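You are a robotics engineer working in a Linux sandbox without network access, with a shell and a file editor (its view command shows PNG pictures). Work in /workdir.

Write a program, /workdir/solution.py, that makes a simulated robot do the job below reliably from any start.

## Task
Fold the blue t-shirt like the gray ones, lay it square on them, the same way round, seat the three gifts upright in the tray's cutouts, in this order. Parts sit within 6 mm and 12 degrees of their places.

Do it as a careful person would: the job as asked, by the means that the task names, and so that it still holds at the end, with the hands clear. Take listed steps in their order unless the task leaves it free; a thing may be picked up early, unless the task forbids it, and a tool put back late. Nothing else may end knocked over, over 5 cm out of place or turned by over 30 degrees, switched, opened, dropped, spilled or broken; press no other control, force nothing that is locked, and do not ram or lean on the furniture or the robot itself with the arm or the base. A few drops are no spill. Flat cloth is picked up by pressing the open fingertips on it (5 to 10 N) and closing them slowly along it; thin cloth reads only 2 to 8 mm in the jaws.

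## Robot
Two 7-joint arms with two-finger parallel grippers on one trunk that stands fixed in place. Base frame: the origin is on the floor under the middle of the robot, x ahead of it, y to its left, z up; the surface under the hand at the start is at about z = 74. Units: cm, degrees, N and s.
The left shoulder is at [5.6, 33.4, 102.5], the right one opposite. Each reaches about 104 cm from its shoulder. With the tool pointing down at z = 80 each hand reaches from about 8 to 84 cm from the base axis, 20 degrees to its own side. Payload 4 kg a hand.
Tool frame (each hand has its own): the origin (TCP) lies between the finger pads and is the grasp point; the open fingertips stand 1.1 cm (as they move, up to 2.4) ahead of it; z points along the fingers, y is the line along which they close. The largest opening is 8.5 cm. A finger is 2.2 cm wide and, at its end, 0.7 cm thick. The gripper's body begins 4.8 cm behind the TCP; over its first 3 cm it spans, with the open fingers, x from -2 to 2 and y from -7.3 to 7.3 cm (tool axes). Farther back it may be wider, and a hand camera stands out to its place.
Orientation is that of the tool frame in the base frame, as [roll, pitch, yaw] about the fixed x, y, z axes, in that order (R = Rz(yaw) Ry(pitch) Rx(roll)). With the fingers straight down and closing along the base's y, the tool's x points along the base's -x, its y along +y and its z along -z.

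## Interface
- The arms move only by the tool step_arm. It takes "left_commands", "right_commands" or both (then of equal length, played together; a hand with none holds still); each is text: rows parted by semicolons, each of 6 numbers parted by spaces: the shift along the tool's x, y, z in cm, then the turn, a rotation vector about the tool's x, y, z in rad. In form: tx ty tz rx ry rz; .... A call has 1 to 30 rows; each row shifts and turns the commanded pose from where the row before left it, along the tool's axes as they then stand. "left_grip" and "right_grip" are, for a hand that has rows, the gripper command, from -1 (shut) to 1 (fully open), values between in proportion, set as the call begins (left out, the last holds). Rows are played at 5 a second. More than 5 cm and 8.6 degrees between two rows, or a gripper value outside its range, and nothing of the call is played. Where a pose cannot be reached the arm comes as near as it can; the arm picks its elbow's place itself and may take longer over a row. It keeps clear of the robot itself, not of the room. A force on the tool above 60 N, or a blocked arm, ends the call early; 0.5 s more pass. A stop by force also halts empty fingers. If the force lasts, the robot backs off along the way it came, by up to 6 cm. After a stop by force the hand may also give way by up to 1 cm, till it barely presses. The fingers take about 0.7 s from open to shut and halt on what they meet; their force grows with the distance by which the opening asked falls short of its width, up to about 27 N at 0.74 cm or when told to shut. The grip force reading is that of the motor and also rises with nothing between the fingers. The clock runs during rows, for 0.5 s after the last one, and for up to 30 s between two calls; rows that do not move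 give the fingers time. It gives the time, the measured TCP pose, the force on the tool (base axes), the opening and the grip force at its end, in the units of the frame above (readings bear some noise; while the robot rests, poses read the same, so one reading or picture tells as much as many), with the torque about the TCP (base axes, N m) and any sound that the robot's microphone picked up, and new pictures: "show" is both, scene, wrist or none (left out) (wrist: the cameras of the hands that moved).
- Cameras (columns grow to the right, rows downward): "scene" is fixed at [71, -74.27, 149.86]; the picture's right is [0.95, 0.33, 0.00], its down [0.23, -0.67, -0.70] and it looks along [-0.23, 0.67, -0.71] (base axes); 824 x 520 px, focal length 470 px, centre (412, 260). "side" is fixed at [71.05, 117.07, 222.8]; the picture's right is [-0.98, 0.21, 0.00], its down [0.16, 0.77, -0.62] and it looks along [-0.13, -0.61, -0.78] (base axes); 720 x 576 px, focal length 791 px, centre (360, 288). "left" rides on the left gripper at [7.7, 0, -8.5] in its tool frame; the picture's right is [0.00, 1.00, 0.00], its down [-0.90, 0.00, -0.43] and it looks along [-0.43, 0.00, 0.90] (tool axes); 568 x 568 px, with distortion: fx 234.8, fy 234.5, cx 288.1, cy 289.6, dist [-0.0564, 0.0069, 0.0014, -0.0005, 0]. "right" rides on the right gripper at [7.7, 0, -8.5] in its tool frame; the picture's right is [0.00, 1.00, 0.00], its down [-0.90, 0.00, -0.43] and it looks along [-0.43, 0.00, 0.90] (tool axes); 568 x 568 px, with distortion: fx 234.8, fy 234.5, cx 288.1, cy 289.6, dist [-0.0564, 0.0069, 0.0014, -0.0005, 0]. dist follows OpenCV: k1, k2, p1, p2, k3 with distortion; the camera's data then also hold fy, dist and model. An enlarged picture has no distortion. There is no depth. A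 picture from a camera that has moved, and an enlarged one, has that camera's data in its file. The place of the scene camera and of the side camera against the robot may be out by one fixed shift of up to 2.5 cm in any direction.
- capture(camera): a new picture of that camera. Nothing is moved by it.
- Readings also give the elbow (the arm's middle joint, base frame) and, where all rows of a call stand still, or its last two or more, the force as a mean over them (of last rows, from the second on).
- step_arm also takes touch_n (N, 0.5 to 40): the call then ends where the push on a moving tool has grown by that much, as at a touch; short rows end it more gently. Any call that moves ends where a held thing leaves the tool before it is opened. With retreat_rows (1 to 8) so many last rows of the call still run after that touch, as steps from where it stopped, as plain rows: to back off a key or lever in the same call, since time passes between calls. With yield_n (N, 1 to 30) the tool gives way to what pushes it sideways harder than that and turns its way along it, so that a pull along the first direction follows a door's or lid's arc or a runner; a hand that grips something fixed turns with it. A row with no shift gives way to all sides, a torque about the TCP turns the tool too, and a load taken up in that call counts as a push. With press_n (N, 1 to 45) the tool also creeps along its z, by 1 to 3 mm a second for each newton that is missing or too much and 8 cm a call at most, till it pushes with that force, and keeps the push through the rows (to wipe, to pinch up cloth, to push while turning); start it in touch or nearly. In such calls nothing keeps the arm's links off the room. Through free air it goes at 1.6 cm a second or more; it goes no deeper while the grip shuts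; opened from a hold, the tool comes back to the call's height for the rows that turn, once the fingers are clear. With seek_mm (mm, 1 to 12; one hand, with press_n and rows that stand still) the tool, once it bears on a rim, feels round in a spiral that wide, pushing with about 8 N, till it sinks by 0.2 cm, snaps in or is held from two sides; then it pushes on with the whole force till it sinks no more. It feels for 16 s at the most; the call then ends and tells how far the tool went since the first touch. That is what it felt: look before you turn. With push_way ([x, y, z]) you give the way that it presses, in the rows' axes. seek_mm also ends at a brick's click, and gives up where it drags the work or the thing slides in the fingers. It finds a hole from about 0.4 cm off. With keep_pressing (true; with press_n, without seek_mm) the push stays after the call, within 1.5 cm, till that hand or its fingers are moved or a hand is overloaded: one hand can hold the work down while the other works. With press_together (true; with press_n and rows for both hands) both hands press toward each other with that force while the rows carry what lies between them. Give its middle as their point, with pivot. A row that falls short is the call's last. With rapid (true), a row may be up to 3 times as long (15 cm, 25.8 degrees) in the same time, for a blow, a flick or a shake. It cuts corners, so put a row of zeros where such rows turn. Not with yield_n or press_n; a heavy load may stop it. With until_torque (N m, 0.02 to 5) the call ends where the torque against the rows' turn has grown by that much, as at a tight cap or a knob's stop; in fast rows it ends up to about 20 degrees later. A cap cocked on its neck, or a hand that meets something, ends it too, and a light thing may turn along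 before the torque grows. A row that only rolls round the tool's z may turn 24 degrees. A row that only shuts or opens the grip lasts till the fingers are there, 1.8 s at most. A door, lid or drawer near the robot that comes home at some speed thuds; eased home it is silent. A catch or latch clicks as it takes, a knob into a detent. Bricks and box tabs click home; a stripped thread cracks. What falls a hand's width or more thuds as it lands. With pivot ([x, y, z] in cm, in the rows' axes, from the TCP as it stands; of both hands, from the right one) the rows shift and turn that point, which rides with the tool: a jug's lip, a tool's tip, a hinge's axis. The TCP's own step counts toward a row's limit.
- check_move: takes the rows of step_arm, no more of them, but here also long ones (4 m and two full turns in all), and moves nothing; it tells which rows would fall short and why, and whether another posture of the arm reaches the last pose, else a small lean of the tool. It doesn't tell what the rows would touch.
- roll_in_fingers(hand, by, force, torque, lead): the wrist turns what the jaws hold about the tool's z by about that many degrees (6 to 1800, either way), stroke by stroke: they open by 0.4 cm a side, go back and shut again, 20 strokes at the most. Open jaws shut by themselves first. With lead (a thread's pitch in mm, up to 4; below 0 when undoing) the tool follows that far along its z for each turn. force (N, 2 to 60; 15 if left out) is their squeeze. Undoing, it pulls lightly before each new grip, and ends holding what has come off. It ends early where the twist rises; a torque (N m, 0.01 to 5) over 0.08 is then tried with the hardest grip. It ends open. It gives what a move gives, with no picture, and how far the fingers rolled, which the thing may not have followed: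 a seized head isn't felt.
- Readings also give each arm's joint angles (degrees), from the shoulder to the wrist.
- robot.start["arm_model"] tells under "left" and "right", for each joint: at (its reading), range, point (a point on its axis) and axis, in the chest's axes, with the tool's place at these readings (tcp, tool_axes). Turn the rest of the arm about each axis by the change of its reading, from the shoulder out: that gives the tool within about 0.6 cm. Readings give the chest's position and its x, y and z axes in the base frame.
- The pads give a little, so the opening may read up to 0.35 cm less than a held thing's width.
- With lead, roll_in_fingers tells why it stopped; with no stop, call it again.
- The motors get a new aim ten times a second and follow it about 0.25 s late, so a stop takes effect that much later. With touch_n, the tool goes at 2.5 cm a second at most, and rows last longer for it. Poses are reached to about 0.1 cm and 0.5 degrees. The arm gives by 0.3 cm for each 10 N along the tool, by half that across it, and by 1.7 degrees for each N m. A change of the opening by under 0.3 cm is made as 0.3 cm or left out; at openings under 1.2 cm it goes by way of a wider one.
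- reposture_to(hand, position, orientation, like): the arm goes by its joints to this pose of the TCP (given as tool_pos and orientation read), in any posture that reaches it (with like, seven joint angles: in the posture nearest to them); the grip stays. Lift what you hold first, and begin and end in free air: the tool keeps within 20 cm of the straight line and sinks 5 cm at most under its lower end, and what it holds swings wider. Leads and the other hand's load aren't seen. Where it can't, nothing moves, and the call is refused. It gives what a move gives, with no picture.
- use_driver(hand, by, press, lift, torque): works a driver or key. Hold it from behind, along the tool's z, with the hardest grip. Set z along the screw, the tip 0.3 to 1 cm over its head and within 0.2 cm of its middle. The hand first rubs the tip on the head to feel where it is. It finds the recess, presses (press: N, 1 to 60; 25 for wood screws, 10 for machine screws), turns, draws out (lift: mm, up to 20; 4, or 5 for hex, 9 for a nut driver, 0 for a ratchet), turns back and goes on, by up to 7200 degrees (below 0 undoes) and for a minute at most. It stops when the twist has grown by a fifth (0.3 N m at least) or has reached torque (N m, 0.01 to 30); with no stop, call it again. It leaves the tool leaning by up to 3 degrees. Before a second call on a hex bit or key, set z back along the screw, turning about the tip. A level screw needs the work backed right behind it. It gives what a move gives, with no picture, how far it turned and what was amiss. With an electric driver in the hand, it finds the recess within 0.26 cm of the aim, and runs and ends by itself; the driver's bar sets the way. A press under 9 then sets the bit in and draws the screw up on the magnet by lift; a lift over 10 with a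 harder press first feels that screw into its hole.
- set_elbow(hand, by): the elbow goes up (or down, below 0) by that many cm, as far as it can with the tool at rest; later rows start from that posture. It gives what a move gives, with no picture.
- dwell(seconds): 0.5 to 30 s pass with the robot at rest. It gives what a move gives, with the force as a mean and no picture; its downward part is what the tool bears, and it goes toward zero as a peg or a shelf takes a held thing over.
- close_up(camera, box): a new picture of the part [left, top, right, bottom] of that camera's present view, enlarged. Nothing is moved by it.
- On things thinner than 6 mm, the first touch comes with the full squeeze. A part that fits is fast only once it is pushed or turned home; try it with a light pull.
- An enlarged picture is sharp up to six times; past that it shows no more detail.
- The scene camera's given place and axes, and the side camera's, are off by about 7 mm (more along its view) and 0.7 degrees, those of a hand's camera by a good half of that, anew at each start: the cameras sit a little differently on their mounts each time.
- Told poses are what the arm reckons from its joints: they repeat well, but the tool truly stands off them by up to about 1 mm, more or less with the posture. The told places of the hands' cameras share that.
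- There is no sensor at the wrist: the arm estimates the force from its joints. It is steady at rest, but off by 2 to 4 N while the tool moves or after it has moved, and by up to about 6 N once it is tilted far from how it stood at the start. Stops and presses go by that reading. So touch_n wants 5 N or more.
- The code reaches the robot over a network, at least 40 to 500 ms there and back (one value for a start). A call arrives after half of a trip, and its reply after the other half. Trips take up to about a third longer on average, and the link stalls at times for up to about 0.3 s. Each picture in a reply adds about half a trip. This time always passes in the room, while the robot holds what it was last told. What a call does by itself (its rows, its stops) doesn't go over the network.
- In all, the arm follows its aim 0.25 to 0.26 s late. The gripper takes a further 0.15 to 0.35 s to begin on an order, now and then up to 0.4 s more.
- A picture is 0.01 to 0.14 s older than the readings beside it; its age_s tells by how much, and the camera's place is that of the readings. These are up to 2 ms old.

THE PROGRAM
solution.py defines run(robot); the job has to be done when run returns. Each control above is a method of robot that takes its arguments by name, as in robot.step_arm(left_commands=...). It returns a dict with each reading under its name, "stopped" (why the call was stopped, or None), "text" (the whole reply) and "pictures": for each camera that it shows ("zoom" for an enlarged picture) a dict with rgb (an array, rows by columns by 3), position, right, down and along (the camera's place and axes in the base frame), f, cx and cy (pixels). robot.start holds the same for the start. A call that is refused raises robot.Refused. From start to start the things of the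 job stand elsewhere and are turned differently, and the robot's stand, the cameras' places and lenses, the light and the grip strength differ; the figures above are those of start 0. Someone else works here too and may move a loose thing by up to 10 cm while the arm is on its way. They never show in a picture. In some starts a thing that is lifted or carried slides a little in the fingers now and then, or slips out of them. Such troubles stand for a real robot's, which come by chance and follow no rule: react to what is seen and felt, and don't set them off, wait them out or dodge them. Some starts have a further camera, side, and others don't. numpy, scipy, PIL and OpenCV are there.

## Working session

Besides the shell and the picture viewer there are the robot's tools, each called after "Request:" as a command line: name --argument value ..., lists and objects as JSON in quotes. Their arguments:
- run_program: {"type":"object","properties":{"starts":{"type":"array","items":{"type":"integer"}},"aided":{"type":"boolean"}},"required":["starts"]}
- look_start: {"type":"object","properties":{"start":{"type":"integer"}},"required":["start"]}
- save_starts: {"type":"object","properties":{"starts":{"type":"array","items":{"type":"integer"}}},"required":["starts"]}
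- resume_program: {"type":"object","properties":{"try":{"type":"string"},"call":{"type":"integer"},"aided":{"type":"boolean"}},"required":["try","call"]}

Start 0 reads:
time_s: 0.0
left_tool_pos: [45.28, 30.11, 105.9]
left_orientation: [180.0, 0.1, -179.9]
left_force: [0.0, 0.0, 0.0]
left_torque: [0.0, 0.0, 0.0]
left_gripper_width: 8.51
left_gripper_force: 0.0
left_joint angles: [-45.9, 39.3, -91.7, 89.0, 39.3, 91.8, 135.1]
left_elbow: [23.29, 52.58, 135.4]
right_tool_pos: [44.92, -9.65, 104.3]
right_orientation: [180.0, 0.0, -179.9]
right_force: [0.0, 0.0, 0.0]
right_torque: [0.0, 0.0, 0.0]
right_gripper_width: 8.51
right_gripper_force: 0.1
right_joint angles: [11.0, 23.2, -29.9, 81.0, 11.5, 78.7, 138.9]
right_elbow: [22.09, -30.49, 141.3]
chest position: [-0.01, -0.01, 102.49]
chest axes: [[1.0, 0.0004, 0.0], [-0.0004, 1.0, 0.0], [0.0, 0.0, 1.0]]
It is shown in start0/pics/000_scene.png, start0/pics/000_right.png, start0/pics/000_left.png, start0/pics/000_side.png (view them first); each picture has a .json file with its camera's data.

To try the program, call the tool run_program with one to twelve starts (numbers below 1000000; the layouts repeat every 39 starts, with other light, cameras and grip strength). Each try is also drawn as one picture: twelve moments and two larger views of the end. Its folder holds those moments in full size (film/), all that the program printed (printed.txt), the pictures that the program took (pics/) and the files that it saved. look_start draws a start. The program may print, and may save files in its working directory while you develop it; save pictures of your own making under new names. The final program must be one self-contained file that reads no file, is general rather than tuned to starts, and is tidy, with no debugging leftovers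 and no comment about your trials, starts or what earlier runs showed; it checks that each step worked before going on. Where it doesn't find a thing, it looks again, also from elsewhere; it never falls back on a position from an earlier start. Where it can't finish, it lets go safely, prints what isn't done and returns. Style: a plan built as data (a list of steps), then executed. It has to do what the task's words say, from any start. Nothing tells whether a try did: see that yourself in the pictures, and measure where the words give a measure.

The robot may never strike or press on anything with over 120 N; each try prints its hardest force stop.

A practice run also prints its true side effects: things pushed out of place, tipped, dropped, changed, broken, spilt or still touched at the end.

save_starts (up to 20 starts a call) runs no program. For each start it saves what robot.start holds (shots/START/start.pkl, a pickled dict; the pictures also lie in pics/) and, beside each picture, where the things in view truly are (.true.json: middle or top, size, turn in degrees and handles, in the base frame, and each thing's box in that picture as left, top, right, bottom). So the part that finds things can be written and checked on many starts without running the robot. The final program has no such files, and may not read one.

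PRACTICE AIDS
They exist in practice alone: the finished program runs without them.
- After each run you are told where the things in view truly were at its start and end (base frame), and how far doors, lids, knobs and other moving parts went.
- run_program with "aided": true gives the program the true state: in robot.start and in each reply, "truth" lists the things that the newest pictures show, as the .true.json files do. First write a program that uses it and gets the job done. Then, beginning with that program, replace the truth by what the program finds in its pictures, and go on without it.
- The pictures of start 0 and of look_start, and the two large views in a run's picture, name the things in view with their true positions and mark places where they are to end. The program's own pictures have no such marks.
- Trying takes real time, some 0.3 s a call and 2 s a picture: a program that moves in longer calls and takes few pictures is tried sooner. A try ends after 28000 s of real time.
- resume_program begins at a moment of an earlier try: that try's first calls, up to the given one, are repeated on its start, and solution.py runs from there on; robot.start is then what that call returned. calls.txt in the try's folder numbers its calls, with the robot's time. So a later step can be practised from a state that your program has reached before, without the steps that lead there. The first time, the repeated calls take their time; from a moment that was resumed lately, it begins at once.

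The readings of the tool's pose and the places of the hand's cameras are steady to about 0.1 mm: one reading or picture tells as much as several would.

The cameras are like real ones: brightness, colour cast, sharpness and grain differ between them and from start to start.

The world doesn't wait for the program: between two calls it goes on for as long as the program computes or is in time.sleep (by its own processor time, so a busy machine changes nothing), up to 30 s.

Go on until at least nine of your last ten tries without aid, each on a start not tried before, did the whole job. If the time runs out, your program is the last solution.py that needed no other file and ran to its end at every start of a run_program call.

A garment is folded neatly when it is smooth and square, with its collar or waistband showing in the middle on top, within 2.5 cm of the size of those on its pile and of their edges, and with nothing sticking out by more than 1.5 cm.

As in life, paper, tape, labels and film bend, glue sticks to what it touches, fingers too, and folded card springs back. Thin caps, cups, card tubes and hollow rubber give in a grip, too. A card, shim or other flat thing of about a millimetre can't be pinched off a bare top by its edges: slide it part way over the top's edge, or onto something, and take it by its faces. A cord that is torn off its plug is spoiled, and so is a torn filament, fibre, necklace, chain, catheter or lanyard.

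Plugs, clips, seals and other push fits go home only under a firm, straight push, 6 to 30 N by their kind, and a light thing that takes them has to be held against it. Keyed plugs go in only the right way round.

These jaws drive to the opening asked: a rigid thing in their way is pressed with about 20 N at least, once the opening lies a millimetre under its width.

```bash
cd /workdir; ls -laR . | head -50; cat start0/pics/*.json; nproc; free -g; python3 -V
```

```text
.:
total 16
drwxr-xr-x  4 agent agent 4096 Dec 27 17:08 .
drwxr-xr-x 22 root  root  4096 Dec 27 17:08 ..
drwxr-xr-x  2 agent agent 4096 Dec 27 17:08 pics
drwxr-xr-x  3 agent agent 4096 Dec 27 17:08 start0

./pics:
total 8
drwxr-xr-x 2 agent agent 4096 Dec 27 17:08 .
drwxr-xr-x 4 agent agent 4096 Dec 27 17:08 ..

./start0:
total 12
drwxr-xr-x 3 agent agent 4096 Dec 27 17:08 .
drwxr-xr-x 4 agent agent 4096 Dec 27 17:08 ..
drwxr-xr-x 2 agent agent 4096 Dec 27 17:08 pics

./start0/pics:
total 1996
drwxr-xr-x 2 agent agent   4096 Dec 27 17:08 .
drwxr-xr-x 3 agent agent   4096 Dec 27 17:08 ..
-rw-r--r-- 1 agent agent    273 Jan  1  1970 000_left.json
-rw-r--r-- 1 agent agent 399173 Jan  1  1970 000_left.png
-rw-r--r-- 1 agent agent    274 Jan  1  1970 000_right.json
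-rw-r--r-- 1 agent agent 440139 Jan  1  1970 000_right.png
-rw-r--r-- 1 agent agent    195 Jan  1  1970 000_scene.json
-rw-r--r-- 1 agent agent 619512 Jan  1  1970 000_scene.png
-rw-r--r-- 1 agent agent    196 Jan  1  1970 000_side.json
-rw-r--r-- 1 agent agent 549038 Jan  1  1970 000_side.png
{"position": [37.59, 30.06, 114.3], "right": [-0.0009, 1.0, -0.0018], "down": [0.9018, 0.0016, 0.4322], "along": [0.4322, -0.0013, -0.9018], "f": 234.8, "cx": 288.1, "cy": 289.6, "fy": 234.5, "dist": [-0.0564, 0.0069, 0.0014, -0.0005, 0], "model": "radial", "age_s": 0.028}{"position": [37.25, -9.81, 112.85], "right": [-0.0004, 1.0, -0.0005], "down": [0.9022, 0.0006, 0.4312], "along": [0.4312, -0.0003, -0.9022], "f": 234.8, "cx": 288.1, "cy": 289.6, "fy": 234.5, "dist": [-0.0564, 0.0069, 0.0014, -0.0005, 0], "model": "radial", "age_s": 0.016}{"position": [71.0, -74.27, 149.86], "right": [0.9451, 0.3268, 0.0], "down": [0.2319, -0.6707, -0.7045], "along": [-0.2302, 0.6658, -0.7097], "f": 469.8, "cx": 412.0, "cy": 260.0, "age_s": 0.097}{"position": [71.05, 117.07, 222.8], "right": [-0.9778, 0.2095, 0.0], "down": [0.1641, 0.7659, -0.6216], "along": [-0.1302, -0.6078, -0.7833], "f": 791.3, "cx": 360.0, "cy": 288.0, "age_s": 0.107}2
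               total        used        free      shared  buff/cache   available
Mem:               3           0           3           0           0           3
Swap:              0           0           0
Python 3.13.15
```

View /workdir/start0/pics/000_scene.png

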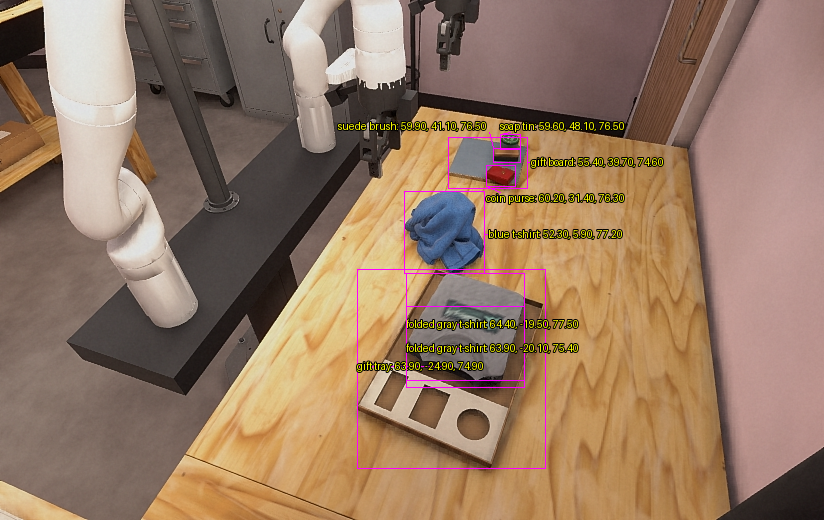

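View /workdir/start0/pics/000_side.png

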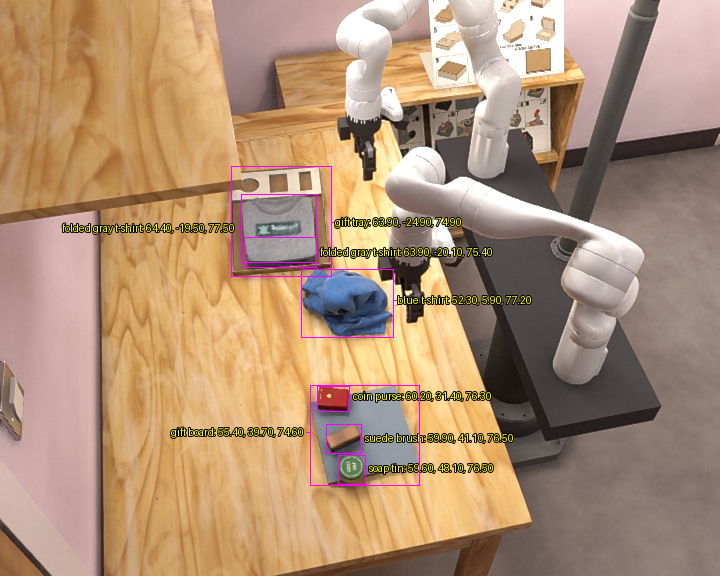

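View /workdir/start0/pics/000_left.png

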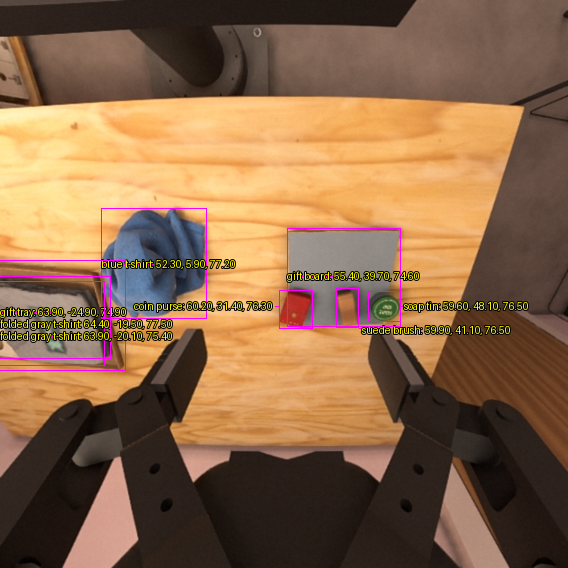

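View /workdir/start0/pics/000_right.png

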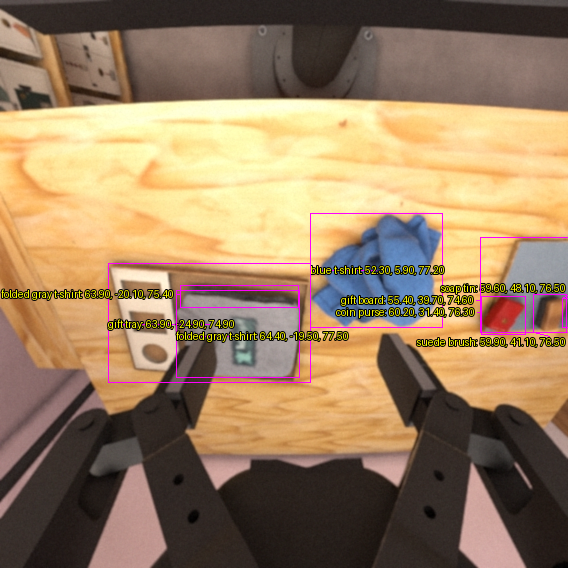

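Request:
save_starts --starts '[0,1,2,3,4,5,6,7,8,9,10,11,12,13,14,15,16,17,18,19]'

```text
shots/0: start.pkl, pics/000_scene.true.json, pics/000_right.true.json, pics/000_left.true.json, pics/000_side.true.json
shots/1: start.pkl, pics/000_scene.true.json, pics/000_right.true.json, pics/000_left.true.json, pics/000_side.true.json
shots/2: start.pkl, pics/000_scene.true.json, pics/000_right.true.json, pics/000_left.true.json, pics/000_side.true.json
shots/3: start.pkl, pics/000_scene.true.json, pics/000_right.true.json, pics/000_left.true.json, pics/000_side.true.json
shots/4: start.pkl, pics/000_scene.true.json, pics/000_right.true.json, pics/000_left.true.json, pics/000_side.true.json
shots/5: start.pkl, pics/000_scene.true.json, pics/000_right.true.json, pics/000_left.true.json, pics/000_side.true.json
shots/6: start.pkl, pics/000_scene.true.json, pics/000_right.true.json, pics/000_left.true.json, pics/000_side.true.json
shots/7: start.pkl, pics/000_scene.true.json, pics/000_right.true.json, pics/000_left.true.json, pics/000_side.true.json
shots/8: start.pkl, pics/000_scene.true.json, pics/000_right.true.json, pics/000_left.true.json, pics/000_side.true.json
shots/9: start.pkl, pics/000_scene.true.json, pics/000_right.true.json, pics/000_left.true.json, pics/000_side.true.json
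shots/10: start.pkl, pics/000_scene.true.json, pics/000_right.true.json, pics/000_left.true.json, pics/000_side.true.json
shots/11: start.pkl, pics/000_scene.true.json, pics/000_right.true.json, pics/000_left.true.json, pics/000_side.true.json
shots/12: start.pkl, pics/000_scene.true.json, pics/000_right.true.json, pics/000_left.true.json, pics/000_side.true.json
shots/13: start.pkl, pics/000_scene.true.json, pics/000_right.true.json, pics/000_left.true.json, pics/000_side.true.json
shots/14: start.pkl, pics/000_scene.true.json, pics/000_right.true.json, pics/000_left.true.json, pics/000_side.true.json
shots/15: start.pkl, pics/000_scene.true.json, pics/000_right.true.json, pics/000_left.true.json, pics/000_side.true.json
shots/16: start.pkl, pics/000_scene.true.json, pics/000_right.true.json, pics/000_left.true.json, pics/000_side.true.json
shots/17: start.pkl, pics/000_scene.true.json, pics/000_right.true.json, pics/000_left.true.json, pics/000_side.true.json
shots/18: start.pkl, pics/000_scene.true.json, pics/000_right.true.json, pics/000_left.true.json, pics/000_side.true.json
shots/19: start.pkl, pics/000_scene.true.json, pics/000_right.true.json, pics/000_left.true.json, pics/000_side.true.json
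```

Request:
save_starts --starts '[20,21,22,23,24,25,26,27,28,29,30,31,32,33,34,35,36,37,38,39]'

```text
shots/20: start.pkl, pics/000_scene.true.json, pics/000_right.true.json, pics/000_left.true.json, pics/000_side.true.json
shots/21: start.pkl, pics/000_scene.true.json, pics/000_right.true.json, pics/000_left.true.json, pics/000_side.true.json
shots/22: start.pkl, pics/000_scene.true.json, pics/000_right.true.json, pics/000_left.true.json, pics/000_side.true.json
shots/23: start.pkl, pics/000_scene.true.json, pics/000_right.true.json, pics/000_left.true.json, pics/000_side.true.json
shots/24: start.pkl, pics/000_scene.true.json, pics/000_right.true.json, pics/000_left.true.json, pics/000_side.true.json
shots/25: start.pkl, pics/000_scene.true.json, pics/000_right.true.json, pics/000_left.true.json, pics/000_side.true.json
shots/26: start.pkl, pics/000_scene.true.json, pics/000_right.true.json, pics/000_left.true.json, pics/000_side.true.json
shots/27: start.pkl, pics/000_scene.true.json, pics/000_right.true.json, pics/000_left.true.json, pics/000_side.true.json
shots/28: start.pkl, pics/000_scene.true.json, pics/000_right.true.json, pics/000_left.true.json, pics/000_side.true.json
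shots/29: start.pkl, pics/000_scene.true.json, pics/000_right.true.json, pics/000_left.true.json, pics/000_side.true.json
shots/30: start.pkl, pics/000_scene.true.json, pics/000_right.true.json, pics/000_left.true.json, pics/000_side.true.json
shots/31: start.pkl, pics/000_scene.true.json, pics/000_right.true.json, pics/000_left.true.json, pics/000_side.true.json
shots/32: start.pkl, pics/000_scene.true.json, pics/000_right.true.json, pics/000_left.true.json, pics/000_side.true.json
shots/33: start.pkl, pics/000_scene.true.json, pics/000_right.true.json, pics/000_left.true.json, pics/000_side.true.json
shots/34: start.pkl, pics/000_scene.true.json, pics/000_right.true.json, pics/000_left.true.json, pics/000_side.true.json
shots/35: start.pkl, pics/000_scene.true.json, pics/000_right.true.json, pics/000_left.true.json, pics/000_side.true.json
shots/36: start.pkl, pics/000_scene.true.json, pics/000_right.true.json, pics/000_left.true.json, pics/000_side.true.json
shots/37: start.pkl, pics/000_scene.true.json, pics/000_right.true.json, pics/000_left.true.json, pics/000_side.true.json
shots/38: start.pkl, pics/000_scene.true.json, pics/000_right.true.json, pics/000_left.true.json, pics/000_side.true.json
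shots/39: start.pkl, pics/000_scene.true.json, pics/000_right.true.json, pics/000_left.true.json, pics/000_side.true.json
```

```bash
cd /workdir; ls -R shots/0 shots/1; cat shots/0/pics/000_scene.true.json; echo; python3 -c "
import pickle
d=pickle.load(open('shots/0/start.pkl','rb'))
for k,v in d.items():
    if k=='pictures':
        for kk,vv in v.items(): print(kk,{a:(b if a!='rgb' else b.shape) for a,b in vv.items()})
    else: print(k,repr(v))
"; pip list 2>/dev/null; which gcc g++ cc clang
```

```text
shots/0:
pics
start.pkl

shots/0/pics:
000_left.json
000_left.png
000_left.true.json
000_right.json
000_right.png
000_right.true.json
000_scene.json
000_scene.png
000_scene.true.json
000_side.json
000_side.png
000_side.true.json

shots/1:
pics
start.pkl

shots/1/pics:
000_left.json
000_left.png
000_left.true.json
000_right.json
000_right.png
000_right.true.json
000_scene.json
000_scene.png
000_scene.true.json
000_side.json
000_side.png
000_side.true.json
{"time_s": 0.0, "things": [{"name": "blue t-shirt", "centre": [52.3, 5.9, 77.2], "corners": [[42.2, 11.1, 74.4], [57.1, -5.8, 74.8], [62.1, 1.5, 74.2], [45.2, 15.9, 74.4]], "top_z": 85.1, "own_corners": [[44.4, 5.5, 74.1], [51.6, 6.4, 74.1], [57.2, -3.9, 74.1], [46.8, 13.6, 74.1]], "lies_open": 0.21, "neck": [60.7, 3.7, 74.5], "box": [404, 191, 484, 273]}, {"name": "gift tray", "centre": [63.9, -24.9, 74.9], "size": [24.0, 35.0, 1.8], "yaw": 174.0, "tilt": 0, "foot_top_z": [74.0, 75.8], "box": [357, 269, 545, 468]}, {"name": "soap tin", "centre": [59.6, 48.1, 76.5], "size": [5.2, 5.2, 2.6], "yaw": -96.0, "tilt": 0, "foot_top_z": [75.2, 77.8], "box": [500, 134, 520, 149]}, {"name": "coin purse", "centre": [60.2, 31.4, 76.3], "size": [4.6, 6.6, 2.2], "yaw": -107.0, "tilt": 0, "foot_top_z": [75.2, 77.4], "box": [486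, 165, 515, 186]}, {"name": "suede brush", "centre": [59.9, 41.1, 76.5], "size": [3.0, 7.0, 2.7], "yaw": 105.0, "tilt": 0, "foot_top_z": [75.2, 77.9], "box": [493, 148, 520, 162]}, {"name": "gift board", "centre": [55.4, 39.7, 74.6], "size": [19.0, 19.0, 1.2], "yaw": -89.0, "tilt": 0, "foot_top_z": [74.0, 75.2], "box": [448, 137, 527, 188]}, {"name": "folded gray t-shirt", "centre": [64.4, -19.5, 77.5], "size": [18.9, 22.9, 2.1], "yaw": 175.0, "tilt": 0, "foot_top_z": [76.5, 78.6], "box": [406, 273, 524, 380]}, {"name": "folded gray t-shirt", "centre": [63.9, -20.1, 75.4], "size": [18.9, 22.9, 2.1], "yaw": 174.0, "tilt": 0, "foot_top_z": [74.2, 76.6], "box": [406, 306, 524, 387]}]}
stopped None
text 'time_s: 0.0\nleft_tool_pos: [45.28, 30.11, 105.9]\nleft_orientation: [180.0, 0.1, -179.9]\nleft_force: [0.0, 0.0, 0.0]\nleft_torque: [0.0, 0.0, 0.0]\nleft_gripper_width: 8.51\nleft_gripper_force: 0.0\nleft_joint angles: [-45.9, 39.3, -91.7, 89.0, 39.3, 91.8, 135.1]\nleft_elbow: [23.29, 52.58, 135.4]\nright_tool_pos: [44.92, -9.65, 104.3]\nright_orientation: [180.0, 0.0, -179.9]\nright_force: [0.0, 0.0, 0.0]\nright_torque: [0.0, 0.0, 0.0]\nright_gripper_width: 8.51\nright_gripper_force: 0.1\nright_joint angles: [11.0, 23.2, -29.9, 81.0, 11.5, 78.7, 138.9]\nright_elbow: [22.09, -30.49, 141.3]\nchest position: [-0.01, -0.01, 102.49]\nchest axes: [[1.0, 0.0004, 0.0], [-0.0004, 1.0, 0.0], [0.0, 0.0, 1.0]]'
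time_s 0.0
left_tool_pos [45.28, 30.11, 105.9]
left_orientation [180.0, 0.1, -179.9]
left_force [0.0, 0.0, 0.0]
left_torque [0.0, 0.0, 0.0]
left_gripper_width 8.51
left_gripper_force 0.0
left_joint angles [-45.9, 39.3, -91.7, 89.0, 39.3, 91.8, 135.1]
left_elbow [23.29, 52.58, 135.4]
right_tool_pos [44.92, -9.65, 104.3]
right_orientation [180.0, 0.0, -179.9]
right_force [0.0, 0.0, 0.0]
right_torque [0.0, 0.0, 0.0]
right_gripper_width 8.51
right_gripper_force 0.1
right_joint angles [11.0, 23.2, -29.9, 81.0, 11.5, 78.7, 138.9]
right_elbow [22.09, -30.49, 141.3]
chest position [-0.01, -0.01, 102.49]
chest axes [[1.0, 0.0004, 0.0], [-0.0004, 1.0, 0.0], [0.0, 0.0, 1.0]]
scene {'position': array([ 71.  , -74.27, 149.86]), 'right': array([0.9451, 0.3268, 0.    ]), 'down': array([ 0.2319, -0.6707, -0.7045]), 'along': array([-0.2302,  0.6658, -0.7097]), 'f': 469.8, 'cx': 412.0, 'cy': 260.0, 'age_s': 0.097, 'rgb': (520, 824, 3)}
right {'position': array([ 37.25,  -9.81, 112.85]), 'right': array([-4.e-04,  1.e+00, -5.e-04]), 'down': array([9.022e-01, 6.000e-04, 4.312e-01]), 'along': array([ 4.312e-01, -3.000e-04, -9.022e-01]), 'f': 234.8, 'cx': 288.1, 'cy': 289.6, 'fy': 234.5, 'dist': array([-0.0564,  0.0069,  0.0014, -0.0005,  0.    ]), 'model': 'radial', 'age_s': 0.016, 'rgb': (568, 568, 3)}
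left {'position': array([ 37.59,  30.06, 114.3 ]), 'right': array([-9.0e-04,  1.0e+00, -1.8e-03]), 'down': array([0.9018, 0.0016, 0.4322]), 'along': array([ 0.4322, -0.0013, -0.9018]), 'f': 234.8, 'cx': 288.1, 'cy': 289.6, 'fy': 234.5, 'dist': array([-0.0564,  0.0069,  0.0014, -0.0005,  0.    ]), 'model': 'radial', 'age_s': 0.028, 'rgb': (568, 568, 3)}
side {'position': array([ 71.05, 117.07, 222.8 ]), 'right': array([-0.9778,  0.2095,  0.    ]), 'down': array([ 0.1641,  0.7659, -0.6216]), 'along': array([-0.1302, -0.6078, -0.7833]), 'f': 791.3, 'cx': 360.0, 'cy': 288.0, 'age_s': 0.107, 'rgb': (576, 720, 3)}
arm_model {'left': {'at': [-45.86, 39.3, -91.67, 89.0, 39.31, 91.77, 135.12], 'range': [[-175.0, 175.0], [-126.0, 126.0], [-175.0, 175.0], [2.0, 145.0], [-175.0, 175.0], [-117.0, 117.0], [-175.0, 175.0]], 'point': [[6.0, 33.0, -12.84], [5.61, 33.37, 0.0], [14.44, 43.38, 16.28], [23.36, 52.6, 32.96], [37.78, 37.58, 34.03], [45.28, 30.11, 34.37], [45.29, 30.09, 17.63]], 'axis': [[0.0, 0.0, -1.0], [-0.7177, 0.6964, 0.0], [0.4411, 0.4546, 0.7738], [0.5596, 0.5348, -0.6331], [0.7092, -0.7043, 0.032], [0.7046, 0.7096, 0.0002], [0.0009, -0.0006, -1.0]], 'slides': [False, False, False, False, False, False, False], 'tcp': [45.3, 30.08, 3.42], 'tool_axes': [[-1.0, -0.0014, -0.0009], [-0.0014, 1.0, -0.0006], [0.0009, -0.0006, -1.0]]}, 'right': {'at': [11.04, 23.25, -29.86, 81.04, 11.51, 78.75, 138.92], 'range': [[-175.0, 175.0], [-126.0, 126.0], [-175.0, 175.0], [2.0, 145.0], [-175.0, 175.0], [-117.0, 117.0], [-175.0, 175.0]], 'point': [[6.0, -33.0, -12.84], [6.1, -33.53, 0.0], [14.38, -32.56, 19.33], [22.13, -30.49, 38.78], [37.14, -16.55, 34.85], [44.95, -9.7, 32.78], [44.93, -9.68, 16.04]], 'axis': [[0.0, 0.0, 1.0], [-0.1916, 0.9815, 0.0], [-0.3874, -0.0756, -0.9188], [-0.6151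, 0.7636, 0.1965], [-0.7387, -0.6452, 0.195], [-0.6577, 0.7532, 0.0008], [0.0004, -0.0007, 1.0]], 'slides': [False, False, False, False, False, False, False], 'tcp': [44.93, -9.67, 1.83], 'tool_axes': [[-1.0, -0.0009, 0.0004], [-0.0009, 1.0, 0.0007], [-0.0004, 0.0007, -1.0]]}}which: no gcc in (/usr/local/sbin:/usr/local/bin:/usr/sbin:/usr/bin:/sbin:/bin)
which: no g++ in (/usr/local/sbin:/usr/local/bin:/usr/sbin:/usr/bin:/sbin:/bin)
which: no cc in (/usr/local/sbin:/usr/local/bin:/usr/sbin:/usr/bin:/sbin:/bin)
which: no clang in (/usr/local/sbin:/usr/local/bin:/usr/sbin:/usr/bin:/sbin:/bin)
```

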